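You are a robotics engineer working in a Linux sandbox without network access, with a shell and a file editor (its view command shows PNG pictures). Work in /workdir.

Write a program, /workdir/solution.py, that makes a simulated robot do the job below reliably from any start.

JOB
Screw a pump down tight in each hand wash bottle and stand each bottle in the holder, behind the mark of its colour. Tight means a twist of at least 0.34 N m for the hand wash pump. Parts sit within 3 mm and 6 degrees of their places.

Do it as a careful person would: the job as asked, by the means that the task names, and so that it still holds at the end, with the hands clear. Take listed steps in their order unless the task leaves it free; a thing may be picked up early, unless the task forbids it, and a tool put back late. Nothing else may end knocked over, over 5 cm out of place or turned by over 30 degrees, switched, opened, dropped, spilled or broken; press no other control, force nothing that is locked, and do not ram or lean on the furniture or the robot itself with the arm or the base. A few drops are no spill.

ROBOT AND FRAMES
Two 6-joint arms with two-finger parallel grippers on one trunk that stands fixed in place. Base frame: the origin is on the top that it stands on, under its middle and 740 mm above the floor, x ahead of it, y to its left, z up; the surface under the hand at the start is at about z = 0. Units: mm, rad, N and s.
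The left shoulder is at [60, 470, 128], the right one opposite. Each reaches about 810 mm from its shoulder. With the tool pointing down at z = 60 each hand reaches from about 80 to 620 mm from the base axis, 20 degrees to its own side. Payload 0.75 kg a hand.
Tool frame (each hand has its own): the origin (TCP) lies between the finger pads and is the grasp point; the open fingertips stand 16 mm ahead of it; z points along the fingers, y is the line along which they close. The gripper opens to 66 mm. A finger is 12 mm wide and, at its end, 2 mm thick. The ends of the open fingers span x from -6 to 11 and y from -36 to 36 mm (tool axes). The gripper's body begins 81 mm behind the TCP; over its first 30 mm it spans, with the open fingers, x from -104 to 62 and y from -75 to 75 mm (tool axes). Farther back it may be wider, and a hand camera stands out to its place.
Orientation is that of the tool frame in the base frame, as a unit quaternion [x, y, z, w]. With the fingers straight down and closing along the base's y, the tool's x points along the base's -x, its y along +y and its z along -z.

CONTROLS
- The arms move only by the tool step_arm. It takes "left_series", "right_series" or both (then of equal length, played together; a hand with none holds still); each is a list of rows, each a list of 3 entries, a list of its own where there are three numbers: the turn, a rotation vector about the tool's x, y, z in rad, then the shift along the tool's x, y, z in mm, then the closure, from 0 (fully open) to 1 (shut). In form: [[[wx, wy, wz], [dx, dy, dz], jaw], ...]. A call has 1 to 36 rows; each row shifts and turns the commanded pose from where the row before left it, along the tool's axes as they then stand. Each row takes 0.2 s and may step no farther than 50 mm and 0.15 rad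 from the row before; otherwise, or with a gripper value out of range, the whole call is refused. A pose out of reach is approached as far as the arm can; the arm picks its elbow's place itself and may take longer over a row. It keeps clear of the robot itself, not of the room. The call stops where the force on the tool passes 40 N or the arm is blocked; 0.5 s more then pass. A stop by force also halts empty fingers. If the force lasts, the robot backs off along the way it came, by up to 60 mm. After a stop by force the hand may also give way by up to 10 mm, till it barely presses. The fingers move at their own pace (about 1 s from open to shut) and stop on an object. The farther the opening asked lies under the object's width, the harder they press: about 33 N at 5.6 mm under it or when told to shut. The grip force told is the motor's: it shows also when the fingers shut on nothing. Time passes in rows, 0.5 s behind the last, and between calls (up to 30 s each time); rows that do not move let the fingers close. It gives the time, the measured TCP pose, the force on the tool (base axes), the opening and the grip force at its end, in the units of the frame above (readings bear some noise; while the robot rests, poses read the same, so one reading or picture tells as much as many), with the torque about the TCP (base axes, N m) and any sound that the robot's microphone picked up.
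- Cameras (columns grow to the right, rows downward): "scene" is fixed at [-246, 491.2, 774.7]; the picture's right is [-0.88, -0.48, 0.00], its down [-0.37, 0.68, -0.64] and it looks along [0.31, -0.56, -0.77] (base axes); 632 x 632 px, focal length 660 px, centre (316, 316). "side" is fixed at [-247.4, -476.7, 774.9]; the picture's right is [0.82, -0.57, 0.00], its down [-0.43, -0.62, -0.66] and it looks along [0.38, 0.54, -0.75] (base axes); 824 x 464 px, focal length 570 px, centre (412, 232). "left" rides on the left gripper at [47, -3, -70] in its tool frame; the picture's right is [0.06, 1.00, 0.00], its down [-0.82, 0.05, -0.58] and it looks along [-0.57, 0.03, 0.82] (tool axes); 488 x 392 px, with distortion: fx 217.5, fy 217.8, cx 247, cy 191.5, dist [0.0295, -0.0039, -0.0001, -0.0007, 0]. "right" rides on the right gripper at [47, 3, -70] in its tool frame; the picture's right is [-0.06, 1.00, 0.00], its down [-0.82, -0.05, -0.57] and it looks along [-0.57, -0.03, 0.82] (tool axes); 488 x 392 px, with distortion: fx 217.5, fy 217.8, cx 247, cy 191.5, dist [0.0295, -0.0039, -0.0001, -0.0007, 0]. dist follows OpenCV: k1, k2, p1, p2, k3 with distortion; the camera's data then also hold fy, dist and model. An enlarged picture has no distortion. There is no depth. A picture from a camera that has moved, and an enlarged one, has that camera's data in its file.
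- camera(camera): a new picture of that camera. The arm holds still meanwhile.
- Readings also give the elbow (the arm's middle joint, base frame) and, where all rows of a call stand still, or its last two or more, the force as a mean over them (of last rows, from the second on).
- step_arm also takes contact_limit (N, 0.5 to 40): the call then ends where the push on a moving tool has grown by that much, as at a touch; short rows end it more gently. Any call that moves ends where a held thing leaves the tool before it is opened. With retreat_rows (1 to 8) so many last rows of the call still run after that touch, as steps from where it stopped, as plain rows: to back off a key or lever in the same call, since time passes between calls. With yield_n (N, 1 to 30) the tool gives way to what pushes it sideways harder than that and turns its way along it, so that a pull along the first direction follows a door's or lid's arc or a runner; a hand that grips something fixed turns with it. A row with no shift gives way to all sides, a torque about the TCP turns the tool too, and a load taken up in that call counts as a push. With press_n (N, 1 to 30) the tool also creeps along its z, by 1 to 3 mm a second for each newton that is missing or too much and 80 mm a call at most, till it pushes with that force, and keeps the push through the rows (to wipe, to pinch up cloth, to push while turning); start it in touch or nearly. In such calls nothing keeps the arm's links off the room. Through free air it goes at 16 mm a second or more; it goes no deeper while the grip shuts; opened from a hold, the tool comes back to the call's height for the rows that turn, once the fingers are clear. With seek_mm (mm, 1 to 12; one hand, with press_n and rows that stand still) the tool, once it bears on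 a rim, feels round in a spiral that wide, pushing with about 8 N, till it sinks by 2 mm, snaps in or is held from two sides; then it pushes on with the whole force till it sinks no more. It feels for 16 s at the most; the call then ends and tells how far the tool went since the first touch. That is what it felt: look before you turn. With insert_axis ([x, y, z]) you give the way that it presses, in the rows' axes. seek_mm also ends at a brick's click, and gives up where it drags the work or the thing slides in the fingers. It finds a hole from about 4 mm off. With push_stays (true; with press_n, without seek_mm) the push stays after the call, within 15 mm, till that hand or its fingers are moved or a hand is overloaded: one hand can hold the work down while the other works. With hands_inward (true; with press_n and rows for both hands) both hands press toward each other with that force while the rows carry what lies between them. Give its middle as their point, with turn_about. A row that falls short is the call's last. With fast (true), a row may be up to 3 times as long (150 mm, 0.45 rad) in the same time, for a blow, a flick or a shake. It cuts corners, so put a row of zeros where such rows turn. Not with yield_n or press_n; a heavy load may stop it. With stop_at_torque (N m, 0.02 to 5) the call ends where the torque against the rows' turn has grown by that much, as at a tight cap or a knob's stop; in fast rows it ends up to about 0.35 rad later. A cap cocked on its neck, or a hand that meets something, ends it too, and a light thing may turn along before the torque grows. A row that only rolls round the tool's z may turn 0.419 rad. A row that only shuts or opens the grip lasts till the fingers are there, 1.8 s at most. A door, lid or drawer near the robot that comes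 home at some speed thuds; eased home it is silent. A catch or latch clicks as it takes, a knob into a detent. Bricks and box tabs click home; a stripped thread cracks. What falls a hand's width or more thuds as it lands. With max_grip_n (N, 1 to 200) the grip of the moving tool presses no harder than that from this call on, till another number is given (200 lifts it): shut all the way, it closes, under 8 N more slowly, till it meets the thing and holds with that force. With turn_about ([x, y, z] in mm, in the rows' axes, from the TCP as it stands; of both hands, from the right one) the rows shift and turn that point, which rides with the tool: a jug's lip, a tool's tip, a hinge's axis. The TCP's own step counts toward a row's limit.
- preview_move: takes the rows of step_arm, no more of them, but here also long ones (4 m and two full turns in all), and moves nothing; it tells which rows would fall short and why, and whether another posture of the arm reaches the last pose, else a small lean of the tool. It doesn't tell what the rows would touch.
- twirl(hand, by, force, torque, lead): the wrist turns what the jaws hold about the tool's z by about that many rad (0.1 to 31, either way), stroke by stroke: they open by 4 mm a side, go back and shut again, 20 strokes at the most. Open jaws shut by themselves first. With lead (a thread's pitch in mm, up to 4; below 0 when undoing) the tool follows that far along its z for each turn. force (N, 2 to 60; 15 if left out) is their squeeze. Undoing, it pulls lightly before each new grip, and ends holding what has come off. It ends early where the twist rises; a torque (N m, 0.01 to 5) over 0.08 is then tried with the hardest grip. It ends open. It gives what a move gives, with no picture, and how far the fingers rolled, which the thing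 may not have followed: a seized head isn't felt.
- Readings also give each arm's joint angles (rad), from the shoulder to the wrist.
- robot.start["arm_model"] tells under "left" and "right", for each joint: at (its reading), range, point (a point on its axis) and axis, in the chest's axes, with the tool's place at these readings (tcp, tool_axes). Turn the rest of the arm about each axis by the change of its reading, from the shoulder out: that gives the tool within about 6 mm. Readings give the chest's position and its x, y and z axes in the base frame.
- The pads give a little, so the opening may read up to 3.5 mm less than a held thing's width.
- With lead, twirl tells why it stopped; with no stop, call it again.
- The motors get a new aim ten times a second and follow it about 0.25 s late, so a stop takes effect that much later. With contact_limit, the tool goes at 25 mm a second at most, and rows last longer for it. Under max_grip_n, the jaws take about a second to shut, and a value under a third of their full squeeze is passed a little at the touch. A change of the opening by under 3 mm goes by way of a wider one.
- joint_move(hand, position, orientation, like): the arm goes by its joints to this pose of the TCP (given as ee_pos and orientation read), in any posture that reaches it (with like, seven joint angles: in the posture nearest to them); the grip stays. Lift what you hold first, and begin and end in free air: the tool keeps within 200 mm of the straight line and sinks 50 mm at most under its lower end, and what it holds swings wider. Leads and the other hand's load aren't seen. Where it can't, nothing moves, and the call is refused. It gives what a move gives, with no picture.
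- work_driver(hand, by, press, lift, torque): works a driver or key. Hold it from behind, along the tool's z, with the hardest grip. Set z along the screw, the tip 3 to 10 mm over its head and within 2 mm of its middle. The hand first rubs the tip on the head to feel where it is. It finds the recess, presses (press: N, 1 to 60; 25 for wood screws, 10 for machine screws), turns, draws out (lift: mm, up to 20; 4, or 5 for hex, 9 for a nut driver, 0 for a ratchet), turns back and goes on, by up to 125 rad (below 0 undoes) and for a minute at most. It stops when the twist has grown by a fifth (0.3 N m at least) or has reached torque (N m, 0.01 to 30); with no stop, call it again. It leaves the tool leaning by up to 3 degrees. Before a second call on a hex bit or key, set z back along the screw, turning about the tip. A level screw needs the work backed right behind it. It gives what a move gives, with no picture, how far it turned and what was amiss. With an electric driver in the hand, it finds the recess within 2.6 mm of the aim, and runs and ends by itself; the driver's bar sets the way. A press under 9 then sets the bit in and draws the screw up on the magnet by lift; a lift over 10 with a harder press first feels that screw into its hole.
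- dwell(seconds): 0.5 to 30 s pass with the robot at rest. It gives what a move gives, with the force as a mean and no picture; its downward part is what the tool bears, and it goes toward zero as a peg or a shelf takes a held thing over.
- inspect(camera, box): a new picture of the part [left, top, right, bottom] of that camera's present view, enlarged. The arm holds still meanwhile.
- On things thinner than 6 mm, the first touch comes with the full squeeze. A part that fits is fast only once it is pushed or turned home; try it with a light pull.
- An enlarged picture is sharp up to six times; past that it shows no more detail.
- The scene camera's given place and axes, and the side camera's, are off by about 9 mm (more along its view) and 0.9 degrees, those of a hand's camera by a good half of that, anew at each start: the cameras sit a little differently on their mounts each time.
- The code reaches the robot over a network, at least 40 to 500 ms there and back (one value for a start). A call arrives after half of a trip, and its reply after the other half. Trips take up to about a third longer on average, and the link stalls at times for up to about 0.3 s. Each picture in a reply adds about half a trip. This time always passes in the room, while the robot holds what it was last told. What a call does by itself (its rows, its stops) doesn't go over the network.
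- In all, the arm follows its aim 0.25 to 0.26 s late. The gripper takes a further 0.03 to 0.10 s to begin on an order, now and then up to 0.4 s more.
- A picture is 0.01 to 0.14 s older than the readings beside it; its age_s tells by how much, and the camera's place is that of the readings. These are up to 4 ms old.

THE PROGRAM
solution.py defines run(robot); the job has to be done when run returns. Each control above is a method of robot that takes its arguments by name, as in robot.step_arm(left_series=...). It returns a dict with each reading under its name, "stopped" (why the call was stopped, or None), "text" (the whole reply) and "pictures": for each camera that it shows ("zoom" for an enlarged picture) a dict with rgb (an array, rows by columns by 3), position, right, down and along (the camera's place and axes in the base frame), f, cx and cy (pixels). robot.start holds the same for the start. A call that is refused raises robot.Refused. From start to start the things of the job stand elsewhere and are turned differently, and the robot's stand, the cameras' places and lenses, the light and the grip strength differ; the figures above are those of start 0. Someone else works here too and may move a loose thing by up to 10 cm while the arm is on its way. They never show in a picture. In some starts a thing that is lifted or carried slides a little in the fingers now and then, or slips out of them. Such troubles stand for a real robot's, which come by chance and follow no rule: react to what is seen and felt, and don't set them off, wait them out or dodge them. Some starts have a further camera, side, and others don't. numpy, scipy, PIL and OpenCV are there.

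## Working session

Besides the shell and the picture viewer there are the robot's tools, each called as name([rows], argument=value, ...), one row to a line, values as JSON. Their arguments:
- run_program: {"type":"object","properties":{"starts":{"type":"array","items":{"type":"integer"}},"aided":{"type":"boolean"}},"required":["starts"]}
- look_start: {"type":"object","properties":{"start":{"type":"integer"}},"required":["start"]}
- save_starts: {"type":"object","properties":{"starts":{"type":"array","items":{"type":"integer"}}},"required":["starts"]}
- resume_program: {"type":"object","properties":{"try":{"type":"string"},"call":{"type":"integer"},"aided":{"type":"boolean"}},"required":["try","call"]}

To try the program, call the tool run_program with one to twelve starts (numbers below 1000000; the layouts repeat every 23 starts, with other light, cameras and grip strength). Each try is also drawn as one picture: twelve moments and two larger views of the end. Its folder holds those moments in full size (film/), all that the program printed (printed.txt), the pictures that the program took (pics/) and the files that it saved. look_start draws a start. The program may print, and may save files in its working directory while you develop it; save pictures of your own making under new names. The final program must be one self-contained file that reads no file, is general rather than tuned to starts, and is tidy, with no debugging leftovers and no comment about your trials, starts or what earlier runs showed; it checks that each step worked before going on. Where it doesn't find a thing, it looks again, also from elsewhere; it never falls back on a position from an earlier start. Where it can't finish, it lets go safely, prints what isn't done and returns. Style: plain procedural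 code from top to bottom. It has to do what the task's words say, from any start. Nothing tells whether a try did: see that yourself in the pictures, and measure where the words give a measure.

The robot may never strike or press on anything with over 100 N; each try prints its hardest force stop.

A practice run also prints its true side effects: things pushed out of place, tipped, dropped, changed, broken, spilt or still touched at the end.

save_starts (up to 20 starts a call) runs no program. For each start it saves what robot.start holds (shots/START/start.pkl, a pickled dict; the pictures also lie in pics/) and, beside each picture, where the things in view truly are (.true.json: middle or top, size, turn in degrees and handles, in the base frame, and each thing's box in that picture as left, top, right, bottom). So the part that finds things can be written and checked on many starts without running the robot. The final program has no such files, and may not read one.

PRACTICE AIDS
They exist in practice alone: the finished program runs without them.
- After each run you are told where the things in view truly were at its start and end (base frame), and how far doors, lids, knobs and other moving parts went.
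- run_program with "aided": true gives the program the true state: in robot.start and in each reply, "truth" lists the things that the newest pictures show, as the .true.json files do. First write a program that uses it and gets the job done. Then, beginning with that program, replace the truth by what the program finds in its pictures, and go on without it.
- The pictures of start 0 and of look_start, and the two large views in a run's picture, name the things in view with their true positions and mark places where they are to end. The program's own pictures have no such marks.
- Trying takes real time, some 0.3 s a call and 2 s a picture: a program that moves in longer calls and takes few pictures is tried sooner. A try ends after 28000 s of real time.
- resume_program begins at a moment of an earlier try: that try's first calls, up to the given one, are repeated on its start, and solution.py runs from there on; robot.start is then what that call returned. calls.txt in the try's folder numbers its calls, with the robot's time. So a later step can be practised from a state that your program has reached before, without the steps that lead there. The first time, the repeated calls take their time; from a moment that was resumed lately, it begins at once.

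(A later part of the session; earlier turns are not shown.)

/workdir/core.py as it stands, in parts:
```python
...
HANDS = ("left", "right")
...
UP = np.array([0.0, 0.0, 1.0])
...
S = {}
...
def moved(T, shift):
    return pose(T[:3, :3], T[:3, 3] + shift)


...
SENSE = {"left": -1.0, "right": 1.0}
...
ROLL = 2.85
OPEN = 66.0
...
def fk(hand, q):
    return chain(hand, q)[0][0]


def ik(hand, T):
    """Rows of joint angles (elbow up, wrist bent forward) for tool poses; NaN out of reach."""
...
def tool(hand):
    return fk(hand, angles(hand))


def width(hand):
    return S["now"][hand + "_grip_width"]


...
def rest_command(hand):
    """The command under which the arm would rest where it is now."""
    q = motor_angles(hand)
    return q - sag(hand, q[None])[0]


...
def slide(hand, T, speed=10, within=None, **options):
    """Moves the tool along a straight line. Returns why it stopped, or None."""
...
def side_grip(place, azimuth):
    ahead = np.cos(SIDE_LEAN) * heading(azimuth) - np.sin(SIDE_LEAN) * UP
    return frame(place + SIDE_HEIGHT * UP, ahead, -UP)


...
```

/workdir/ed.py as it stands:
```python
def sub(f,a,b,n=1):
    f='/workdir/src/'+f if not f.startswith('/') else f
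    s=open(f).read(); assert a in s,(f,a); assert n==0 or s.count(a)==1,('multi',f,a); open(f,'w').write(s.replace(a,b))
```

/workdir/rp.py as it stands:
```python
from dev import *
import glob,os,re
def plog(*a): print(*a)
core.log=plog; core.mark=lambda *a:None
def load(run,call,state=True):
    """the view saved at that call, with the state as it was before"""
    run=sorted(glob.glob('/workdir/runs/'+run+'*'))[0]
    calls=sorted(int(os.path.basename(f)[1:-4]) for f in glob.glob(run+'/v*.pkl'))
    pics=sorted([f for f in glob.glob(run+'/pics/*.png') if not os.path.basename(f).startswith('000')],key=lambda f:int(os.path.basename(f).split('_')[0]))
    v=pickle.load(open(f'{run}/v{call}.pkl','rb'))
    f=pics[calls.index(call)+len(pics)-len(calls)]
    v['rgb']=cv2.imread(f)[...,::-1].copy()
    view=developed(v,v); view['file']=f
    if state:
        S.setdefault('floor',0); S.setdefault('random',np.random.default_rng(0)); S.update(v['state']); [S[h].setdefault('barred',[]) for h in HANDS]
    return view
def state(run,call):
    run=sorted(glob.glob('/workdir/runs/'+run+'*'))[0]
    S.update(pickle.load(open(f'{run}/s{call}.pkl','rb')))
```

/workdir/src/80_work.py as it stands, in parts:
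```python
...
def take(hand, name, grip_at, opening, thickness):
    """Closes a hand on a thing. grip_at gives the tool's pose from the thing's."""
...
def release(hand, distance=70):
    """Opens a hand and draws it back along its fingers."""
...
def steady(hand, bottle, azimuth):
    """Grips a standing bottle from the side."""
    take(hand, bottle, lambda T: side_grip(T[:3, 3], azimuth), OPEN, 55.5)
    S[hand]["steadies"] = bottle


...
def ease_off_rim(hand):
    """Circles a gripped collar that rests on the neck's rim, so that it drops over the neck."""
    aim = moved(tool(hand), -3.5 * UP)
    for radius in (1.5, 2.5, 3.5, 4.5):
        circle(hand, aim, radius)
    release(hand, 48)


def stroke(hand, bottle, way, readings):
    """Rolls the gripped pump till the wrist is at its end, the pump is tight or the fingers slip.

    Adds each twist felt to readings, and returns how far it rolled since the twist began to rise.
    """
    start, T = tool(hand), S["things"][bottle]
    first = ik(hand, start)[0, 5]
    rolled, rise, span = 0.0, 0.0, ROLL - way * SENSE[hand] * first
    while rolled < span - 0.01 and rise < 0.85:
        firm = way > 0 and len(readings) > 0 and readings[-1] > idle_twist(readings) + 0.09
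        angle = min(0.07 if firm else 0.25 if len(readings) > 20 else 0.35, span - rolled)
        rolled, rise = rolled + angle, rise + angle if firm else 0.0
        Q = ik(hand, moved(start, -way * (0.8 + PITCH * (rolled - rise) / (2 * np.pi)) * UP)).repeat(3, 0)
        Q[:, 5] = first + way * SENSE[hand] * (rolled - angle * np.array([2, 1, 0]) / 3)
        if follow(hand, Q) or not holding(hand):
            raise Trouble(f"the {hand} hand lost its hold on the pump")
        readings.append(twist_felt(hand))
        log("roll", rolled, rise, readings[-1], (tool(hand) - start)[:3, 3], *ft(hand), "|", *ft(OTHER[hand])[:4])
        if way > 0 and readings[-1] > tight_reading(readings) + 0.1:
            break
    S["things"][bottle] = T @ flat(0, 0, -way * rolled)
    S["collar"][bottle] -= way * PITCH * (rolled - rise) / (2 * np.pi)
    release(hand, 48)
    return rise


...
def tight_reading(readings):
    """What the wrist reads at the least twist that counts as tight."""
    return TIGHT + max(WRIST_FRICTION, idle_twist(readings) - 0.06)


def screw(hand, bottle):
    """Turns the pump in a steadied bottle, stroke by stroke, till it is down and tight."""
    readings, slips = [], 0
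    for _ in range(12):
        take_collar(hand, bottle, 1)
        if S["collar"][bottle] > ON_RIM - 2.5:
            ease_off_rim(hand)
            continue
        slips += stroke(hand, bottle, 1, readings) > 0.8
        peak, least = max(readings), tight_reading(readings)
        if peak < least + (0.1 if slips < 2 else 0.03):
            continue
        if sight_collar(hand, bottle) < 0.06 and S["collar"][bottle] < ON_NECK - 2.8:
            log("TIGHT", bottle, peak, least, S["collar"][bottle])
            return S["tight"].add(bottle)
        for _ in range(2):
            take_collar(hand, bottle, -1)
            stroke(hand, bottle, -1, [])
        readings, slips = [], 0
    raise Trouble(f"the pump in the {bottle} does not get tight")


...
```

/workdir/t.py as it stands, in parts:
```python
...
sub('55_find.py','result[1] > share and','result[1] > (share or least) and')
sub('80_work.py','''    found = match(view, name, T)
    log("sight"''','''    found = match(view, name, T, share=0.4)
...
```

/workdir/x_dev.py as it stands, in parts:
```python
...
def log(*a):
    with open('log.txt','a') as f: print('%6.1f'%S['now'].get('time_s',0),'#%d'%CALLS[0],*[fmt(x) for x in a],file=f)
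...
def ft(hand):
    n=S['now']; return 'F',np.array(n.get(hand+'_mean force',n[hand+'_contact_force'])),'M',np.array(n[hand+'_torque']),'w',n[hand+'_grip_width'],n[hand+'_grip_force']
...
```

```bash
cd /workdir && cat > a2.py <<'E'
from rp import *
import sys
d=sorted(glob.glob('runs/'+sys.argv[1]))[0]
for c in sorted(int(os.path.basename(f)[1:-4]) for f in glob.glob(d+'/v*.pkl')):
    S.update(pickle.load(open(f'{d}/v{c}.pkl','rb'))['state'])
    hs=[h for h in HANDS if S[h]['steadies']]
    if not hs: continue
    h=hs[0]
    cm=fk(h,S[h]['command']+S[h]['offset']); rc=fk(h,rest_command(h)+S[h]['offset'])
    print(c,S['now']['time_s'],h,tool(h)[:3,3].round(2),'cmd-rest',(cm-rc)[:3,3].round(1),((S[h]['command']-rest_command(h))*1000).round(1),'drag',(S[h]['drag']*1000).round(1),S['now'][h+'_contact_force'],S['now'][h+'_grip_width'],{k[:1]:round(v,1) for k,v in S['collar'].items()})
E
OPENBLAS_NUM_THREADS=1 python3 a2.py 028_start1 | head -70
```

```text
117 258.8 left [ 174.42 -139.58   54.72] cmd-rest [ 3.7 -0.6  6.9] [-4.9 -9.9  2.7 12.3 -1.4 -1.8] drag [-4.  -9.  -8.5  4.   1.3  5. ] [0.1, -0.4, -0.1] 53.4 {}
118 258.8 left [ 174.42 -139.58   54.72] cmd-rest [ 3.7 -0.6  6.9] [-4.9 -9.9  2.7 12.3 -1.4 -1.8] drag [-4.  -9.  -8.5  4.   1.3  5. ] [0.1, -0.4, -0.1] 53.4 {}
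119 258.8 left [ 174.42 -139.58   54.72] cmd-rest [ 3.7 -0.6  6.9] [-4.9 -9.9  2.7 12.3 -1.4 -1.8] drag [-4.  -9.  -8.5  4.   1.3  5. ] [0.1, -0.4, -0.1] 53.4 {}
122 265.1 left [ 175.15 -139.97   55.92] cmd-rest [ 3.  -0.3  5.7] [-4.3 -8.1  2.2  9.5  0.3 -1.8] drag [-4.  -9.  -8.5  4.   1.3  5. ] [0.6, -3.3, -3.1] 53.4 {}
124 267.7 left [ 175.25 -139.95   56.24] cmd-rest [ 2.9 -0.3  5.4] [-4.2 -7.2  1.8  9.8  0.6 -1.8] drag [-4.  -9.  -8.5  4.   1.3  5. ] [1.6, -2.0, -2.8] 53.4 {}
131 277.4 left [ 175.34 -139.89   57.44] cmd-rest [ 2.8 -0.4  4.2] [-4.  -5.   1.3 10.   0.  -1.8] drag [-4.  -9.  -8.5  4.   1.3  5. ] [0.7, -1.4, -3.5] 53.4 {}
135 290.9 left [ 175.95 -139.9    58.55] cmd-rest [ 2.2 -0.4  3.1] [-3.  -3.3  0.7  8.3 -0.2 -1.8] drag [-4.  -9.  -8.5  4.   1.3  5. ] [0.7, -2.0, -2.2] 53.4 {}
136 290.9 left [ 175.95 -139.9    58.55] cmd-rest [ 2.2 -0.4  3.1] [-3.  -3.3  0.7  8.3 -0.2 -1.8] drag [-4.  -9.  -8.5  4.   1.3  5. ] [0.7, -2.0, -2.2] 53.4 {}
139 296.9 left [ 176.17 -140.04   58.85] cmd-rest [ 2.  -0.2  2.8] [-2.8 -3.2  1.3  8.   0.   0.2] drag [-4.  -9.  -8.5  4.   1.3  5. ] [0.7, -0.9, -2.4] 53.4 {}
141 301.4 left [ 176.27 -140.12   59.17] cmd-rest [ 1.9 -0.2  2.5] [-2.8 -2.6  1.4  8.   0.4  0.2] drag [-4.  -9.  -8.5  4.   1.3  5. ] [0.6, -0.4, -1.8] 53.4 {}
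146 309.7 left [ 177.26 -139.73   59.13] cmd-rest [ 0.9 -0.6  2.5] [-1.2 -1.1 -0.2  9.8  1.7 -1.8] drag [-4.  -9.  -8.5  4.   1.3  5. ] [1.1, -0.4, -3.3] 53.4 {}
152 322.3 left [ 177.75 -139.71   59.14] cmd-rest [ 0.4 -0.6  2.5] [-0.5 -1.2 -0.1  9.7  2.  -1.8] drag [-4.  -9.  -8.5  4.   1.3  5. ] [0.3, 0.7, -2.5] 53.4 {'b': 112.5}
173 354.7 left [ 176.76 -140.12   60.05] cmd-rest [ 1.4 -0.2  1.6] [-2.3  0.1 -0.4  7.9  2.2 -4.8] drag [-4.  -9.  -8.5  4.   1.3  5. ] [0.2, 0.0, -2.2] 53.4 {'b': np.float64(115.4)}
192 383.9 left [ 176.55 -139.95   60.24] cmd-rest [ 1.6 -0.4  1.4] [-2.4  0.8 -0.4  9.9  1.6 -4.8] drag [-4.  -9.  -8.5  4.   1.3  5. ] [1.1, -0.9, -1.4] 53.4 {'b': np.float64(115.4)}
211 408.1 left [ 176.24 -139.5    60.04] cmd-rest [ 1.9 -0.8  1.6] [-2.2  0.6 -1.1 10.2 -0.8 -1.8] drag [-4.  -9.  -8.5  4.   1.3  5. ] [0.2, 0.6, -2.6] 53.4 {'b': np.float64(113.4)}
212 408.1 left [ 176.24 -139.5    60.04] cmd-rest [ 1.9 -0.8  1.6] [-2.2  0.6 -1.1 10.2 -0.8 -1.8] drag [-4.  -9.  -8.5  4.   1.3  5. ] [0.2, 0.6, -2.6] 53.4 {'b': np.float64(112.9)}
238 446.8 left [ 176.75 -140.08   61.27] cmd-rest [ 1.4 -0.3  0.3] [-2.1  1.7 -0.1  7.8  0.7 -4.8] drag [-4.  -9.  -8.5  4.   1.3  5. ] [0.4, -0.3, -1.4] 53.4 {'b': np.float64(115.5)}
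255 474.9 left [ 176.69 -140.55   61.86] cmd-rest [ 1.5  0.2 -0.3] [-2.6  1.8  0.6  5.4  1.4 -4.8] drag [-4.  -9.  -8.5  4.   1.3  5. ] [-0.3, -0.3, -2.5] 53.7 {'b': np.float64(119.2)}
267 502.3 left [ 178.74 -139.51   59.95] cmd-rest [-0.6 -0.8  1.7] [ 1.1  0.4 -0.5  9.9  1.9  2.2] drag [-4.  -9.  -8.5  4.   1.3  5. ] [-0.6, 0.3, -1.4] 53.7 {'b': np.float64(119.9)}
281 531.0 left [ 178.84 -139.33   59.45] cmd-rest [-0.7 -1.   2.2] [ 1.4 -0.1 -1.  10.2  1.8  2.2] drag [-4.  -9.  -8.5  4.   1.3  5. ] [-0.1, 0.3, -1.4] 53.2 {'b': np.float64(118.3)}
296 560.9 left [ 179.36 -139.28   59.06] cmd-rest [-1.2 -1.   2.6] [ 2.2 -0.8 -0.8 10.1  2.2  0.2] drag [-4.  -9.  -8.5  4.   1.3  5. ] [-0.8, 0.8, -2.4] 53.2 {'b': np.float64(117.6)}
312 592.0 left [ 179.55 -139.29   59.46] cmd-rest [-1.4 -1.   2.2] [ 2.5 -0.2 -0.7 10.   2.1 -1.8] drag [-4.  -9.  -8.5  4.   1.3  5. ] [0.6, -0.9, -1.9] 53.4 {'b': np.float64(117.2)}
328 623.6 left [ 179.65 -139.37   59.56] cmd-rest [-1.5 -0.9  2.1] [ 2.5 -0.2 -0.4  9.9  2.3 -1.8] drag [-4.  -9.  -8.5  4.   1.3  5. ] [-0.2, 0.3, -3.4] 53.4 {'b': np.float64(117.5)}
341 652.2 left [ 179.55 -139.37   59.56] cmd-rest [-1.4 -0.9  2.1] [ 2.4 -0.2 -0.5  9.9  2.2 -2.8] drag [-4.  -9.  -8.5  4.   1.3  5. ] [-0.2, 0.5, -1.8] 53.4 {'b': np.float64(117.4)}
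357 683.6 left [ 179.23 -139.41   59.95] cmd-rest [-1.1 -0.9  1.7] [ 1.9  0.5 -0.5 10.   1.9 -2.8] drag [-4.  -9.  -8.5  4.   1.3  5. ] [0.0, 0.8, -1.9] 53.4 {'b': np.float64(117.5)}
370 712.2 left [ 179.04 -139.25   59.03] cmd-rest [-0.9 -1.   2.6] [ 1.8 -1.  -0.7 10.   1.5  0.2] drag [-4.  -9.  -8.5  4.   1.3  5. ] [0.3, 0.6, -0.8] 53.2 {'b': np.float64(118.0)}
381 726.5 left [ 179.45 -138.8    58.93] cmd-rest [-1.3 -1.5  2.7] [ 3.  -0.9 -1.9  9.6  0.  -6.8] drag [-4.  -9.  -8.5  4.   1.3  5. ] [1.3, 0.7, -2.9] 53.0 {'b': np.float64(116.0)}
382 726.5 left [ 179.45 -138.8    58.93] cmd-rest [-1.3 -1.5  2.7] [ 3.  -0.9 -1.9  9.6  0.  -6.8] drag [-4.  -9.  -8.5  4.   1.3  5. ] [1.3, 0.7, -2.9] 53.0 {'b': np.float64(116.0)}
454 840.0 right [ -4.74 151.34  52.19] cmd-rest [2.7 0.8 7.8] [ -4.5 -10.2  -2.7   3.    4.1   5.6] drag [-4.  -9.  -8.5 -4.   2.5  5. ] [-0.2, 5.1, 0.5] 53.9 {'b': np.float64(111.3)}
455 840.0 right [ -4.74 151.34  52.19] cmd-rest [2.7 0.8 7.8] [ -4.5 -10.2  -2.7   3.    4.1   5.6] drag [-4.  -9.  -8.5 -4.   2.5  5. ] [-0.2, 5.1, 0.5] 53.9 {'b': np.float64(111.3)}
457 845.1 right [ -4.52 151.2   52.27] cmd-rest [2.5 0.9 7.7] [-4.2 -8.7 -5.2  3.   4.9  5.6] drag [-4.  -9.  -8.5 -4.   2.5  5. ] [2.2, 4.2, -0.5] 53.9 {'b': np.float64(111.3)}
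461 849.7 right [ -4.32 151.18  52.36] cmd-rest [2.3 1.  7.6] [-3.9 -8.2 -5.8  2.9  5.1  5.6] drag [-4.  -9.  -8.5 -4.   2.5  5. ] [1.7, 3.6, -0.2] 53.9 {'b': np.float64(111.3)}
470 861.4 right [ -4.22 151.06  52.86] cmd-rest [2.2 1.1 7.1] [-3.7 -6.4 -7.7  2.8  5.4  7.6] drag [-4.  -9.  -8.5 -4.   2.5  5. ] [0.7, 2.4, -0.2] 53.9 {'b': np.float64(111.3)}
474 876.2 right [ -3.93 151.14  53.58] cmd-rest [1.9 1.  6.4] [-3.3 -5.  -8.   3.   5.5  7.6] drag [-4.  -9.  -8.5 -4.   2.5  5. ] [0.1, 1.0, 0.5] 53.9 {'b': np.float64(111.3)}
475 876.2 right [ -3.93 151.14  53.58] cmd-rest [1.9 1.  6.4] [-3.3 -5.  -8.   3.   5.5  7.6] drag [-4.  -9.  -8.5 -4.   2.5  5. ] [0.1, 1.0, 0.5] 53.9 {'b': np.float64(111.3)}
479 883.4 right [ -3.93 151.21  54.1 ] cmd-rest [1.9 1.  5.9] [-3.3 -3.9 -8.3  3.2  5.8  7.6] drag [-4.  -9.  -8.5 -4.   2.5  5. ] [-0.3, 0.5, -2.0] 53.9 {'b': np.float64(111.3)}
481 888.2 right [ -3.83 151.29  54.3 ] cmd-rest [1.8 0.9 5.7] [-3.2 -3.7 -8.1  3.1  5.9  7.6] drag [-4.  -9.  -8.5 -4.   2.5  5. ] [0.2, 0.4, -2.3] 53.9 {'b': np.float64(111.3)}
488 898.6 right [ -2.1  150.48  52.35] cmd-rest [0.  1.6 7.7] [-0.7 -3.5 -8.  15.   5.9  7.6] drag [-4.  -9.  -8.5 -4.   2.5  5. ] [-0.3, -4.6, -3.2] 53.9 {'b': np.float64(111.3)}
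490 904.0 right [ -2.29 150.62  53.25] cmd-rest [0.2 1.5 6.7] [-0.4 -4.5 -7.8  7.9  3.3  5.6] drag [-4.  -9.  -8.5 -4.   2.5  5. ] [-0.4, -0.6, -1.6] 53.9 {'b': np.float64(111.3)}
492 909.5 right [ -1.71 151.63  54.89] cmd-rest [-0.4  0.6  5.1] [ 0.4 -4.7 -4.8  2.9  3.6  5.6] drag [-4.  -9.  -8.5 -4.   2.5  5. ] [0.1, 0.1, 0.1] 53.9 {'b': np.float64(111.3)}
499 929.0 right [ -1.86 151.35  54.79] cmd-rest [-0.2  0.9  5.2] [ 0.2 -4.9 -3.2  6.2  2.1  5.6] drag [-4.  -9.  -8.5 -4.   2.5  5. ] [-0.6, -0.9, -2.1] 53.9 {'b': np.float64(111.3), 'p': 112.5}
526 968.7 right [ -3.36 151.54  54.8 ] cmd-rest [1.3 0.7 5.1] [-2.5 -5.  -2.8  5.9  3.7 12.6] drag [-4.  -9.  -8.5 -4.   2.5  5. ] [-0.1, -0.9, -1.7] 53.9 {'b': np.float64(111.3), 'p': np.float64(113.3)}
545 999.8 right [ -3.29 151.36  54.07] cmd-rest [1.2 0.8 5.9] [-2.3 -5.9 -2.4  7.7  3.5  8.6] drag [-4.  -9.  -8.5 -4.   2.5  5. ] [0.2, 1.2, -2.2] 53.9 {'b': np.float64(111.3), 'p': np.float64(112.0)}
556 1014.4 right [ -3.   151.28  53.67] cmd-rest [0.9 0.9 6.3] [-1.8 -6.4 -2.7  7.9  3.4  8.6] drag [-4.  -9.  -8.5 -4.   2.5  5. ] [-0.5, 0.4, -2.3] 53.9 {'b': np.float64(111.3), 'p': np.float64(110.4)}
557 1014.4 right [ -3.   151.28  53.67] cmd-rest [0.9 0.9 6.3] [-1.8 -6.4 -2.7  7.9  3.4  8.6] drag [-4.  -9.  -8.5 -4.   2.5  5. ] [-0.5, 0.4, -2.3] 53.9 {'b': np.float64(111.3), 'p': np.float64(109.8)}
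576 1045.3 right [ -2.69 151.39  54.9 ] cmd-rest [0.6 0.8 5.1] [-1.2 -5.3 -1.8  6.5  1.8  5.6] drag [-4.  -9.  -8.5 -4.   2.5  5. ] [-0.1, 0.3, -2.0] 53.8 {'b': np.float64(111.3), 'p': np.float64(111.5)}
597 1076.8 right [ -2.1  152.02  55.61] cmd-rest [0.  0.2 4.3] [-0.4 -5.2 -1.4  3.2  3.2  8.6] drag [-4.  -9.  -8.5 -4.   2.5  5. ] [-0.8, 0.3, -1.2] 53.8 {'b': np.float64(111.3), 'p': np.float64(115.1)}
614 1104.8 right [ -2.33 151.61  55.1 ] cmd-rest [0.3 0.6 4.8] [-0.7 -4.9 -2.7  4.8  2.8  3.6] drag [-4.  -9.  -8.5 -4.   2.5  5. ] [-0.9, 0.3, -1.3] 53.8 {'b': np.float64(111.3), 'p': np.float64(114.3)}
635 1137.0 right [ -2.1  151.91  55.52] cmd-rest [0.  0.3 4.4] [-0.3 -5.5 -1.3  3.2  2.5  5.6] drag [-4.  -9.  -8.5 -4.   2.5  5. ] [0.4, 0.0, -2.2] 53.8 {'b': np.float64(111.3), 'p': np.float64(112.5)}
647 1152.1 right [ -1.33 151.79  55.21] cmd-rest [-0.7  0.4  4.7] [ 0.9 -5.2 -1.1  6.   2.5  5.6] drag [-4.  -9.  -8.5 -4.   2.5  5. ] [-1.0, -0.3, -2.1] 53.8 {'b': np.float64(111.3), 'p': np.float64(111.5)}
649 1154.2 right [ -1.46 151.8   55.21] cmd-rest [-0.6  0.4  4.7] [ 0.6 -5.2 -1.1  6.2  2.6  5.6] drag [-4.  -9.  -8.5 -4.   2.5  5. ] [-0.6, 0.4, -2.5] 53.8 {'b': np.float64(111.3), 'p': np.float64(111.1)}
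672 1188.8 right [ -2.67 151.65  55.51] cmd-rest [0.6 0.6 4.4] [-1.2 -4.9 -1.3  5.3  2.1  7.6] drag [-4.  -9.  -8.5 -4.   2.5  5. ] [0.2, 0.0, -2.1] 53.8 {'b': np.float64(111.3), 'p': np.float64(112.8)}
693 1220.9 right [ -2.82 151.91  55.72] cmd-rest [0.8 0.3 4.2] [-1.5 -5.2 -1.1  3.1  2.6  1.6] drag [-4.  -9.  -8.5 -4.   2.5  5. ] [-0.2, 0.7, -1.7] 53.8 {'b': np.float64(111.3), 'p': np.float64(115.6)}
713 1251.8 right [ -2.53 151.92  55.92] cmd-rest [0.5 0.3 4. ] [-1.  -4.9 -1.1  3.2  2.4  3.6] drag [-4.  -9.  -8.5 -4.   2.5  5. ] [0.1, -0.5, -1.3] 53.8 {'b': np.float64(111.3), 'p': np.float64(114.5)}
731 1280.6 right [ -2.26 151.13  55.2 ] cmd-rest [0.2 1.1 4.8] [-0.2 -4.6 -2.9  6.   0.4  7.6] drag [-4.  -9.  -8.5 -4.   2.5  5. ] [0.0, -0.3, -2.0] 53.8 {'b': np.float64(111.3), 'p': np.float64(113.2)}
745 1297.9 right [ -1.58 151.6   54.49] cmd-rest [-0.5  0.6  5.5] [ 0.3 -4.9 -2.7  7.9  3.9  5.6] drag [-4.  -9.  -8.5 -4.   2.5  5. ] [0.2, 0.1, -1.7] 53.8 {'b': np.float64(111.3), 'p': np.float64(111.1)}
746 1297.9 right [ -1.58 151.6   54.49] cmd-rest [-0.5  0.6  5.5] [ 0.3 -4.9 -2.7  7.9  3.9  5.6] drag [-4.  -9.  -8.5 -4.   2.5  5. ] [0.2, 0.1, -1.7] 53.8 {'b': np.float64(111.3), 'p': np.float64(110.3)}
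768 1331.4 right [ -2.04 151.73  55.6 ] cmd-rest [-0.   0.5  4.3] [-0.2 -4.8 -1.3  5.2  2.   3.6] drag [-4.  -9.  -8.5 -4.   2.5  5. ] [0.5, 0.4, -2.1] 53.8 {'b': np.float64(111.3), 'p': np.float64(112.0)}
786 1360.5 right [ -0.49 152.36  56.4 ] cmd-rest [-1.6 -0.1  3.5] [ 2.1 -4.2 -0.8  2.9  3.2  1.6] drag [-4.  -9.  -8.5 -4.   2.5  5. ] [-0.2, 0.8, -1.7] 53.9 {'b': np.float64(111.3), 'p': np.float64(115.6)}
805 1390.0 right [ -1.52 151.72  55.5 ] cmd-rest [-0.5  0.5  4.4] [ 0.7 -4.7 -3.   3.1  2.3  1.6] drag [-4.  -9.  -8.5 -4.   2.5  5. ] [-0.2, 0.3, -1.9] 53.9 {'b': np.float64(111.3), 'p': np.float64(114.6)}
823 1419.0 right [ -1.85 151.53  54.58] cmd-rest [-0.2  0.7  5.4] [ 0.1 -5.8 -2.3  5.7  2.4  1.6] drag [-4.  -9.  -8.5 -4.   2.5  5. ] [-0.3, -0.3, -2.2] 53.9 {'b': np.float64(111.3), 'p': np.float64(112.7)}
835 1434.6 right [ -1.68 151.59  54.1 ] cmd-rest [-0.4  0.6  5.9] [ 0.1 -5.5 -2.7  8.   4.3  3.6] drag [-4.  -9.  -8.5 -4.   2.5  5. ] [1.0, 0.6, -2.2] 53.9 {'b': np.float64(111.3), 'p': np.float64(110.7)}
837 1436.7 right [ -1.78 151.59  54.2 ] cmd-rest [-0.3  0.6  5.8] [-0.  -5.4 -2.7  7.9  4.2  3.6] drag [-4.  -9.  -8.5 -4.   2.5  5. ] [-0.1, 0.9, -2.9] 53.9 {'b': np.float64(111.3), 'p': np.float64(109.8)}
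856 1467.3 right [ -2.23 151.53  55.2 ] cmd-rest [0.2 0.7 4.8] [-0.5 -4.7 -2.9  4.9  2.4  1.6] drag [-4.  -9.  -8.5 -4.   2.5  5. ] [-0.4, 0.2, -1.3] 53.9 {'b': np.float64(111.3), 'p': np.float64(111.6)}
929 1581.0 left [ 178.84 -139.74   52.7 ] cmd-rest [ 3.7  0.4 -1.9] [-6.1  7.1 -7.5 -2.   3.6 -4.1] drag [-4.   9.  -8.5  4.   2.5 -5. ] [-1.9, 4.4, 2.1] 54.0 {'b': np.float64(111.0), 'p': np.float64(112.0)}
931 1583.9 left [ 178.92 -139.77   52.73] cmd-rest [ 3.6  0.5 -1.9] [-5.9  6.5 -6.7 -2.4  2.8 -4.1] drag [-4.   9.  -8.5  4.   2.5 -5. ] [-1.5, 3.2, 2.2] 54.0 {'b': np.float64(110.8), 'p': np.float64(112.0)}
956 1620.8 left [ 178.35 -139.98   52.82] cmd-rest [ 4.2  0.7 -2. ] [-6.4  3.6 -3.2 -4.6 -1.5 -2.1] drag [-4.   9.  -8.5  4.   2.5 -5. ] [-0.3, 1.0, 1.8] 53.7 {'b': np.float64(108.5), 'p': np.float64(112.0)}
976 1645.8 left [ 178.35 -139.79   52.82] cmd-rest [ 4.2  0.5 -2. ] [-6.1  3.5 -3.4 -4.5 -2.6  1.9] drag [-4.   9.  -8.5  4.   2.5 -5. ] [-0.7, 1.4, 1.7] 53.7 {'b': np.float64(106.8), 'p': np.float64(112.0)}
1002 1693.2 right [ -2.08 148.54  47.96] cmd-rest [-1.1  1.   6.4] [ 1.9 -5.5 -9.7 -1.2  4.3  7. ] drag [ 2.6 -9.   8.5 -4.  -2.5 -5. ] [1.7, 4.9, -0.4] 54.3 {'b': np.float64(106.4), 'p': np.float64(112.0)}
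1004 1697.0 right [ -2.2  148.45  47.95] cmd-rest [-1.   1.1  6.4] [ 1.7 -5.3 -9.6 -0.2  4.1  9. ] drag [ 2.6 -9.   8.5 -4.  -2.5 -5. ] [0.6, 4.3, -0.3] 54.3 {'b': np.float64(106.4), 'p': np.float64(111.8)}
```

```bash
cd /workdir && cat ed.py show.sh sum.sh && python3 - <<'E'
from ed import sub
sub('80_work.py','''    """Grips a standing bottle from the side."""
    take(hand, bottle, lambda T: side_grip(T[:3, 3], azimuth), OPEN, 55.5)
    S[hand]["steadies"] = bottle
''','''    """Grips a standing bottle from the side, and holds it down lightly so that the arm cannot creep up with it."""
    take(hand, bottle, lambda T: side_grip(T[:3, 3], azimuth), OPEN, 55.5)
    S[hand].update(steadies=bottle, drag=np.zeros(6))
    slide(hand, moved(tool(hand), -1.5 * UP))
    log("pressed", tool(hand)[:3, 3], *ft(hand))
''')
E
./show.sh 028_start8 230 | awk '{c=substr($2,2)+0; if ((c>=305 && c<=335) || (c>=470 && c<=530)) print}'
```

```text
def sub(f,a,b,n=1):
    f='/workdir/src/'+f if not f.startswith('/') else f
    s=open(f).read(); assert a in s,(f,a); assert n==0 or s.count(a)==1,('multi',f,a); open(f,'w').write(s.replace(a,b))
#!/bin/bash
grep -v -E "refind|cal (left|right)" runs/$1/log.txt | cut -c1-${2:-170}
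#!/bin/bash
for d in runs/$1_*; do echo "== $d"; grep -E "Trouble|MOVED|STOP|TIGHT|TEXT${2:+|$2}" $d/log.txt | cut -c1-190 | awk '!(/TEXT/ && n++>2)'; grep -E "While|Not done|Error" $d/printed.txt; done
 627.2 #305 SHIFT purple bottle left [100. 165.   0.] 18.00 True [  0.     3.14   0.     0.     0.   115.02]
 635.0 #311 sight left purple bottle ([104.8  128.48  -0.43] [-1.44  0.14 -0.45] 0.94 113)
 640.6 #313 sight left purple bottle ([104.98 128.11  -0.34] [ 0.18 -0.37  0.09] 0.95 111)
 648.2 #318 at grip [ 0.   -0.   -0.   -0.93 -0.65 -1.03]
 650.5 #320 gripped [ 0.   -0.    0.   -1.18 -0.55 -1.02] F [ 0.2  -0.64 -0.01] M [-0.02  0.03 -0.04] w 24.50 21.50
 652.7 #322 in hand purple bottle [-0.11 -0.3  -0.9   0.19 -0.46  0.21] [105.54 127.16  18.52] 0.94 85 F [ 0.5 -1.2 -3.6] M [-0.07 -0.05  0.04] w 24.50 21.90
 652.7 #323    STOP stopped in row 7 (left hand): the held thing left the tool; the commanded pose is now the measured one
 652.7 #323    TEXT ['stopped in row 7 (left hand): the held thing left the tool; the commanded pose is now the measured one']
 656.0 #323 Trouble: the left arm was stopped on its way: stopped in row 7 (left hand): the held thing left the tool; the commanded pose is now the measured one @ work>fit_pump>shift>carry>run_legs
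 656.0 #323 MARK trouble cpu 78 {'holder': [182.4, -58.3, 0.1], 'leaflet': [383.6, -44.2, -1.1], 'blue bottle': [37.8, -236.6, 0.0], 'purple bottle': [105.0, 128.1, -0.3], 'first pump': [234.7, 283.5, 16.2]}
 667.9 #328 MARK let go cpu 79 {'holder': [182.4, -58.3, 0.1], 'leaflet': [383.6, -44.2, -1.1], 'blue bottle': [37.8, -236.6, 0.0], 'purple bottle': [98.9, 162.6, 0.0], 'first pump': [234.7, 283.5, 16.2]}
 673.4 #334 collar [102.55 146.4  115.01] [ 0. -0.  1.] 0.08 72
 936.9 #471 sight left purple bottle ([ 73.46 192.79  -0.04] [ 1.13 -0.03 -0.04] 0.92 155)
 936.9 #471 collar [ 73.24 192.97 109.75] [-0.01  0.    1.  ] 0.99 75
 941.6 #473 at grip [-0.01  0.    0.    0.75  0.34  0.1 ]
 943.8 #475 gripped [-0.    0.    0.    0.81  0.11  0.19] F [ 0.48 -0.15  3.29] M [-0.02 -0.06 -0.05] w 30.10 22.10
 945.1 #476 roll 0.35 0.00 0.11 [ 0.28  0.1  -0.19] F [-0.3  0.   5.8] M [0.1  0.04 0.11] w 30.10 22.10 | F [ 0.7  0.6 -0.2] M [-0.15  0.02  0.03]
 946.5 #477 roll 0.70 0.00 0.12 [ 0.36  0.2  -0.41] F [ 0.1 -1.1  5.8] M [ 0.15 -0.11  0.12] w 30.10 22.30 | F [0.9 0.8 0.8] M [-0.1   0.11 -0.04]
 947.8 #478 roll 1.05 0.00 0.11 [ 0.45  0.17 -0.61] F [0.7 0.5 5.3] M [ 0.16 -0.04  0.11] w 30.10 22.20 | F [-0.1  1.2  0.2] M [-0.1   0.04 -0.01]
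 949.3 #479 roll 1.40 0.00 0.14 [ 0.55 -0.04 -0.8 ] F [ 1.8 -0.7  6.3] M [ 0.2  -0.05  0.14] w 30.10 22.30 | F [-0.3  0.8 -0.7] M [-0.1   0.07 -0.02]
 950.6 #480 roll 1.75 0.00 0.13 [ 0.99 -0.17 -1.12] F [ 0.6 -0.5  5.4] M [0.12 0.09 0.13] w 30.10 22.20 | F [-0.2  1.1  0. ] M [-0.09  0.04 -0.05]
 952.0 #481 roll 2.10 0.00 0.06 [ 0.81 -0.2  -1.23] F [ 0.8 -3.1  3.7] M [ 0.05 -0.24  0.06] w 30.10 21.80 | F [-0.8  2.9 -0.2] M [-0.11  0.1   0.  ]
 953.4 #482 roll 2.35 0.00 0.11 [ 0.6  -0.11 -1.33] F [ 1.3 -3.6  1.3] M [-0.07 -0.21  0.11] w 30.10 21.90 | F [-1.4  2.1  0.1] M [-0.1   0.11  0.02]
 954.7 #483 roll 2.60 0.00 0.15 [ 0.21 -0.1  -1.4 ] F [ 0.7 -2.2  0.5] M [-0.01  0.01  0.15] w 30.10 22.10 | F [0.1 2.1 0.3] M [-0.14  0.06 -0.02]
 956.1 #484 roll 2.85 0.00 0.09 [ 0.12 -0.21 -1.56] F [ 0.3 -2.3  5.5] M [ 0.26 -0.19  0.09] w 30.10 21.80 | F [ 0.  -0.2 -1.4] M [-0.08  0.18 -0.08]
 957.4 #485 roll 3.10 0.00 0.09 [ 0.21 -0.17 -1.67] F [-1.1 -1.2  2.8] M [-0.03 -0.33  0.09] w 30.10 21.60 | F [-0.3  2.4 -0.2] M [-0.15  0.27  0.02]
 958.8 #486 roll 3.14 0.00 0.11 [ 0.35 -0.17 -1.66] F [-0.6 -3.7  4.5] M [ 0.13 -0.21  0.11] w 30.10 22.60 | F [-0.2  2.4 -0.1] M [-0.17  0.23 -0.01]
 971.2 #491 sight left purple bottle ([ 72.97 193.22  -0.48] [-0.26  0.25 -0.48] 0.92 168)
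 971.2 #491 collar [ 72.76 193.82 107.52] [-0.  0.  1.] 1.00 81
 978.3 #495 at grip [-0.    0.    0.    0.7  -0.55  0.25]
 980.4 #497 gripped [-0.    0.    0.    0.66 -0.34 -0.13] F [-0.26 -0.71 -0.07] M [-0.05 -0.02  0.01] w 29.90 22.10
 981.8 #498 roll 0.25 0.00 0.15 [ 0.27  0.12 -0.02] F [-0.2 -3.4  0. ] M [ 0.18 -0.23  0.15] w 29.90 21.60 | F [ 0.7  0.4 -0.4] M [-0.13  0.25 -0.02]
 983.1 #499 roll 0.50 0.00 0.10 [ 0.58  0.06 -0.78] F [-0.2 -2.7  6. ] M [ 0.18 -0.1   0.1 ] w 29.90 21.90 | F [-0.1 -0.9 -0.4] M [-0.01  0.09 -0.08]
 984.5 #500 roll 0.75 0.00 0.16 [ 0.77 -0.05 -0.87] F [-0.1 -2.2  3.7] M [ 0.09 -0.04  0.16] w 29.90 22.10 | F [-0.5  2.  -0.6] M [-0.13  0.08 -0.05]
 986.0 #501 roll 1.00 0.00 0.41 [ 0.68  0.13 -0.88] F [ 0.  -0.6 -0.6] M [-0.14 -0.12  0.41] w 29.90 21.90 | F [-1.   1.4  0.9] M [-0.08  0.   -0.26]
 987.3 #502 roll 1.07 0.07 0.46 [ 0.58  0.15 -0.66] F [ 0.8  2.7 -0.1] M [-0.05 -0.09  0.46] w 29.90 22.40 | F [-1.5  0.   0.3] M [ 0.05  0.08 -0.39]
 988.6 #503 roll 1.14 0.14 0.45 [ 0.68 -0.85 -0.67] F [-0.2  1.5  0.7] M [ 0.09 -0.09  0.45] w 29.90 21.80 | F [-0.3 -1.   0.1] M [ 0.09  0.05 -0.42]
 990.0 #504 roll 1.21 0.21 0.49 [ 1.39 -0.03 -0.85] F [ 1.6 -3.   4.6] M [ 0.   -0.13  0.49] w 30.20 21.50 | F [-1.5 -0.2 -0.8] M [ 0.1   0.04 -0.48]
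 991.4 #505 roll 1.28 0.28 0.44 [ 1.6  -0.43 -1.07] F [ 1.9 -2.7  6.8] M [ 0.06 -0.05  0.44] w 30.20 21.70 | F [-1.8  0.1 -0.3] M [ 0.1   0.05 -0.48]
 992.7 #506 roll 1.35 0.35 0.32 [ 2.4  -0.2  -0.94] F [ 1.2 -0.3  4.3] M [-0.27 -0.08  0.32] w 29.90 22.20 | F [-1.4  1.3 -0.9] M [ 0.03 -0.04 -0.26]
 994.1 #507 roll 1.42 0.42 0.30 [ 3.21  0.08 -1.04] F [ 2.4 -1.   5.9] M [-0.09 -0.14  0.3 ] w 29.70 21.50 | F [-1.   1.1  0. ] M [ 0.12  0.   -0.34]
 995.4 #508 roll 1.49 0.49 0.43 [ 3.58  0.17 -1.04] F [ 3.4 -0.3  5.7] M [-0.01 -0.11  0.43] w 29.40 21.80 | F [-1.3  0.2 -0.2] M [ 0.09 -0.07 -0.45]
 996.8 #509 roll 1.56 0.56 0.14 [ 4.22  0.34 -0.95] F [ 4.1 -2.1  4.6] M [-0.07 -0.07  0.14] w 29.20 21.90 | F [-1.6  1.1 -0.8] M [-0.01 -0.12 -0.12]
 998.2 #510 roll 1.81 0.00 0.26 [ 4.23 -0.94 -0.83] F [ 4.4 -1.9  4.7] M [-0.05 -0.09  0.26] w 27.20 22.50 | F [-2.3  1.3  0.1] M [ 0.05 -0.09 -0.27]
 999.5 #511 roll 1.88 0.07 0.35 [ 4.53 -1.04 -0.64] F [ 3.8 -3.3  5.2] M [-0.14 -0.02  0.35] w 26.30 22.00 | F [-1.8  2.5 -0.7] M [ 0.04 -0.07 -0.33]
1000.9 #512 roll 1.95 0.14 0.22 [ 4.74 -1.35 -0.34] F [ 3.4 -2.4  4.2] M [-0.26 -0.09  0.22] w 25.30 22.10 | F [-2.4  4.5  0. ] M [ 0.04 -0.12 -0.13]
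1002.2 #513 roll 2.02 0.21 0.23 [ 4.71 -1.65 -0.05] F [ 3.8 -3.7  6.4] M [-0.09 -0.12  0.23] w 24.40 22.00 | F [-2.   4.4 -0.2] M [ 0.05 -0.11 -0.12]
1003.6 #514 roll 2.09 0.28 0.23 [ 4.72 -2.1   0.25] F [ 3.  -4.5  4.2] M [-0.23 -0.07  0.23] w 23.40 22.50 | F [-2.4  6.8  0.6] M [-0.05 -0.12 -0.11]
1004.9 #515 roll 2.16 0.35 0.17 [ 4.32 -2.25  0.7 ] F [ 3.6 -3.   3.6] M [-0.21 -0.05  0.17] w 22.40 22.20 | F [-3.1  6.1  1. ] M [-0.11 -0.04 -0.06]
1006.3 #516 Trouble: the left hand lost its hold on the pump @ work>fit_pump>screw>stroke
1006.3 #516 MARK trouble cpu 113 {'holder': [182.3, -58.4, 0.1], 'leaflet': [384.2, -44.5, 0.7], 'blue bottle': [37.0, -237.0, -0.0], 'purple bottle': [72.8, 193.8, 0.0]}
1029.3 #526 MARK let go cpu 114 {'holder': [182.3, -58.4, 0.1], 'leaflet': [384.2, -44.5, 0.7], 'blue bottle': [37.0, -237.0, -0.0], 'purple bottle': [72.8, 193.8, 0.0]}
```

```bash
cd /workdir && python3 - <<'E'
from ed import sub
sub('80_work.py','''    Adds each twist felt to readings, and returns how far it rolled since the twist began to rise.
    """
    start, T = tool(hand), S["things"][bottle]
    first = ik(hand, start)[0, 5]
    rolled, rise, span = 0.0, 0.0, ROLL - way * SENSE[hand] * first
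    while rolled < span - 0.01 and rise < 0.85:
''','''    Adds each twist felt to readings, and returns whether the fingers slipped.
    """
    start, T = tool(hand), S["things"][bottle]
    first = ik(hand, start)[0, 5]
    rolled, rise, peak, slipped, span = 0.0, 0.0, 0.0, False, ROLL - way * SENSE[hand] * first
    while rolled < span - 0.01 and not slipped:
''')
sub('80_work.py','''        if way > 0 and readings[-1] > tight_reading(readings) + 0.1:
            break
''','''        peak = max(peak, readings[-1])
        if peak > tight_reading(readings) + 0.1:
            break
        fading = peak > max(tight_reading(readings), readings[-1] + 0.13)
        slipped = fading or rise > 0.8 or width(hand) < S[hand]["held width"] - 1.5
''')
sub('80_work.py','''    release(hand, 48)
    return rise
''','''    release(hand, 48)
    return slipped
''')
sub('80_work.py','''        slips += stroke(hand, bottle, 1, readings) > 0.8
        peak, least = max(readings), tight_reading(readings)
        if peak < least + (0.1 if slips < 2 else 0.03):
''','''        slips += stroke(hand, bottle, 1, readings)
        peak, least = max(readings), tight_reading(readings)
        if peak < least + 0.1 - 0.025 * min(slips, 4):
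''')
E
grep -h -E "TIGHT" runs/02[58]_*/log.txt | awk '{print $6,$7,$8}' | sort -n | tr '\n' ';'; echo; for d in runs/028_* runs/025_*; do echo -n "$d grip: "; grep gripped $d/log.txt | head -1 | awk '{print $NF}'; done
./show.sh 028_start21 200 | awk '{c=substr($2,2)+0; if ((c>=270 && c<=330)) print}'
```

```text
0.51 0.40 106.84;0.51 0.40 107.06;0.51 0.40 107.49;0.51 0.40 107.53;0.51 0.40 107.64;0.51 0.40 107.71;0.51 0.41 107.60;0.51 0.41 108.42;0.52 0.40 106.95;0.52 0.40 108.20;0.52 0.41 107.92;0.52 0.41 107.99;0.52 0.41 108.10;0.52 0.42 107.11;0.53 0.40 105.60;0.53 0.40 107.30;0.53 0.41 107.40;0.53 0.41 108.22;0.53 0.43 108.68;0.54 0.40 107.79;0.54 0.40 108.32;0.54 0.41 106.86;0.54 0.44 108.62;0.55 0.40 107.13;0.55 0.42 108.54;0.56 0.40 107.87;0.56 0.40 108.36;0.56 0.40 108.56;0.56 0.41 106.56;0.56 0.41 107.17;0.57 0.40 107.36;0.58 0.40 106.88;0.58 0.40 107.35;0.58 0.40 107.55;0.58 0.41 108.02;0.58 0.43 106.35;0.59 0.40 107.44;0.59 0.41 107.46;0.60 0.42 108.46;0.61 0.41 107.60;0.61 0.48 106.81;
runs/028_start1 grip: 33.20
runs/028_start15 grip: 33.10
runs/028_start16 grip: 28.40
runs/028_start17 grip: 32.00
runs/028_start18 grip: 20.20
runs/028_start21 grip: 23.60
runs/028_start3 grip: 32.10
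runs/028_start6 grip: 33.10
runs/028_start8 grip: 21.80
runs/025_start11 grip: 24.60
runs/025_start12 grip: 21.40
runs/025_start13 grip: 27.20
runs/025_start14 grip: 26.10
runs/025_start15 grip: 33.40
runs/025_start18 grip: 20.60
runs/025_start19 grip: 25.20
runs/025_start20 grip: 23.00
runs/025_start22 grip: 30.00
runs/025_start4 grip: 30.40
runs/025_start6 grip: 32.70
runs/025_start9 grip: 33.10
 526.4 #272 sight left first pump ([203.83 271.93  15.88] [-0.22  0.21  0.08] 0.99 192)
 526.4 #272 STATION purple bottle first pump left [ 55. 195.   0.] 2.06
 536.1 #276 SHIFT purple bottle left [ 55. 195.   0.] 18.00 True [  0.    -3.14  -0.     0.     0.   114.99]
 543.3 #281 sight left purple bottle ([ 15.5  132.04   0.2 ] [-0.2   1.76  0.21] 0.94 115)
 548.0 #283 sight left purple bottle ([ 15.57 132.11   0.18] [ 0.07  0.07 -0.03] 0.96 111)
 551.8 #285 at grip [ 0.    0.   -0.   -0.52  0.08  0.51]
 553.8 #287 gripped [ 0.    0.   -0.   -0.52  0.46  0.12] F [ 0.66 -4.17  0.14] M [-0.03 -0.04 -0.03] w 24.80 24.10
 555.9 #289 in hand purple bottle [-0.27 -0.17 -0.31  0.55 -0.08  0.03] [ 15.14 132.95  17.4 ] 0.94 87 F [ 0.2 -0.1 -4.8] M [-0.06  0.01 -0.05] w 24.80 24.10
 555.9 #290    STOP stopped in row 9 (left hand): the held thing left the tool; the commanded pose is now the measured one
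 555.9 #290    TEXT ['stopped in row 9 (left hand): the held thing left the tool; the commanded pose is now the measured one']
 559.3 #290 Trouble: the left arm was stopped on its way: stopped in row 9 (left hand): the held thing left the tool; the commanded pose is now the measured one @ work>fit_pump>shift>carry>run_legs
 559.3 #290 MARK trouble cpu 81 {'leaflet': [420.3, -36.1, -1.0], 'holder': [206.9, 22.0, 0.1], 'blue bottle': [41.5, -195.6, 0.0], 'purple bottle': [15.6, 132.1, 0.2], 'first pump': [203.8, 271.9, 15
 569.7 #294 MARK let go cpu 81 {'leaflet': [420.3, -36.1, -1.0], 'holder': [206.9, 22.0, 0.1], 'blue bottle': [41.5, -195.6, 0.0], 'purple bottle': [52.4, 194.7, 0.0], 'first pump': [203.8, 271.9, 15.
 574.5 #300 collar [ 39.27 173.32 114.48] [0.   0.01 1.  ] 0.18 98
 577.9 #303 MARK surveyed cpu 83 {'leaflet': [420.9, -36.6, 1.1], 'holder': [207.2, 22.1, 0.1], 'blue bottle': [40.5, -195.0, -0.0], 'purple bottle': [37.8, 173.5, -0.0], 'first pump': [201.2, 271.3, 
 577.9 #303 STATION purple bottle first pump left [ 55. 195.   0.] 2.06
 577.9 #303 SHIFT purple bottle left [ 55. 195.   0.] 18.00 True [  0.41   3.11   0.     0.     0.   114.98]
 586.6 #308 sight left purple bottle ([ 39.73 173.49   0.37] [ 1.97 -0.02  0.39] 0.95 119)
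 593.2 #311 sight left purple bottle ([ 39.83 172.84  -0.03] [ 0.1  -0.65 -0.4 ] 0.92 111)
 599.0 #315 at grip [ 0.   -0.   -0.    0.2  -0.69 -0.3 ]
 601.0 #317 gripped [ 0.   -0.    0.   -0.46 -0.76 -0.49] F [ 0.23  1.78 -0.21] M [-0.05  0.04 -0.02] w 24.20 23.70
 603.1 #319 in hand purple bottle [-0.36 -0.05 -0.17  0.25 -0.91 -0.13] [ 39.76 172.75  18.72] 0.92 87 F [-0.1 -0.1 -3.7] M [-0.05  0.04 -0.06] w 24.20 23.90
 605.6 #321 in hand purple bottle [-0.2  -0.07  0.32  0.12 -0.24 -0.16] [ 53.08 194.27  19.79] 0.93 87 F [-0.9 -4.  -1.7] M [-0.06 -0.02  0.07] w 24.20 23.80
 610.1 #323 down [-0.54  1.49 -0.17] F [0.2 1.5 8.2] M [ 0.09 -0.04 -0.06] w 24.20 23.60
 614.8 #327 sight left purple bottle ([ 54.49 196.32  -0.14] [ 0.03 -0.17 -0.14] 0.96 113)
```

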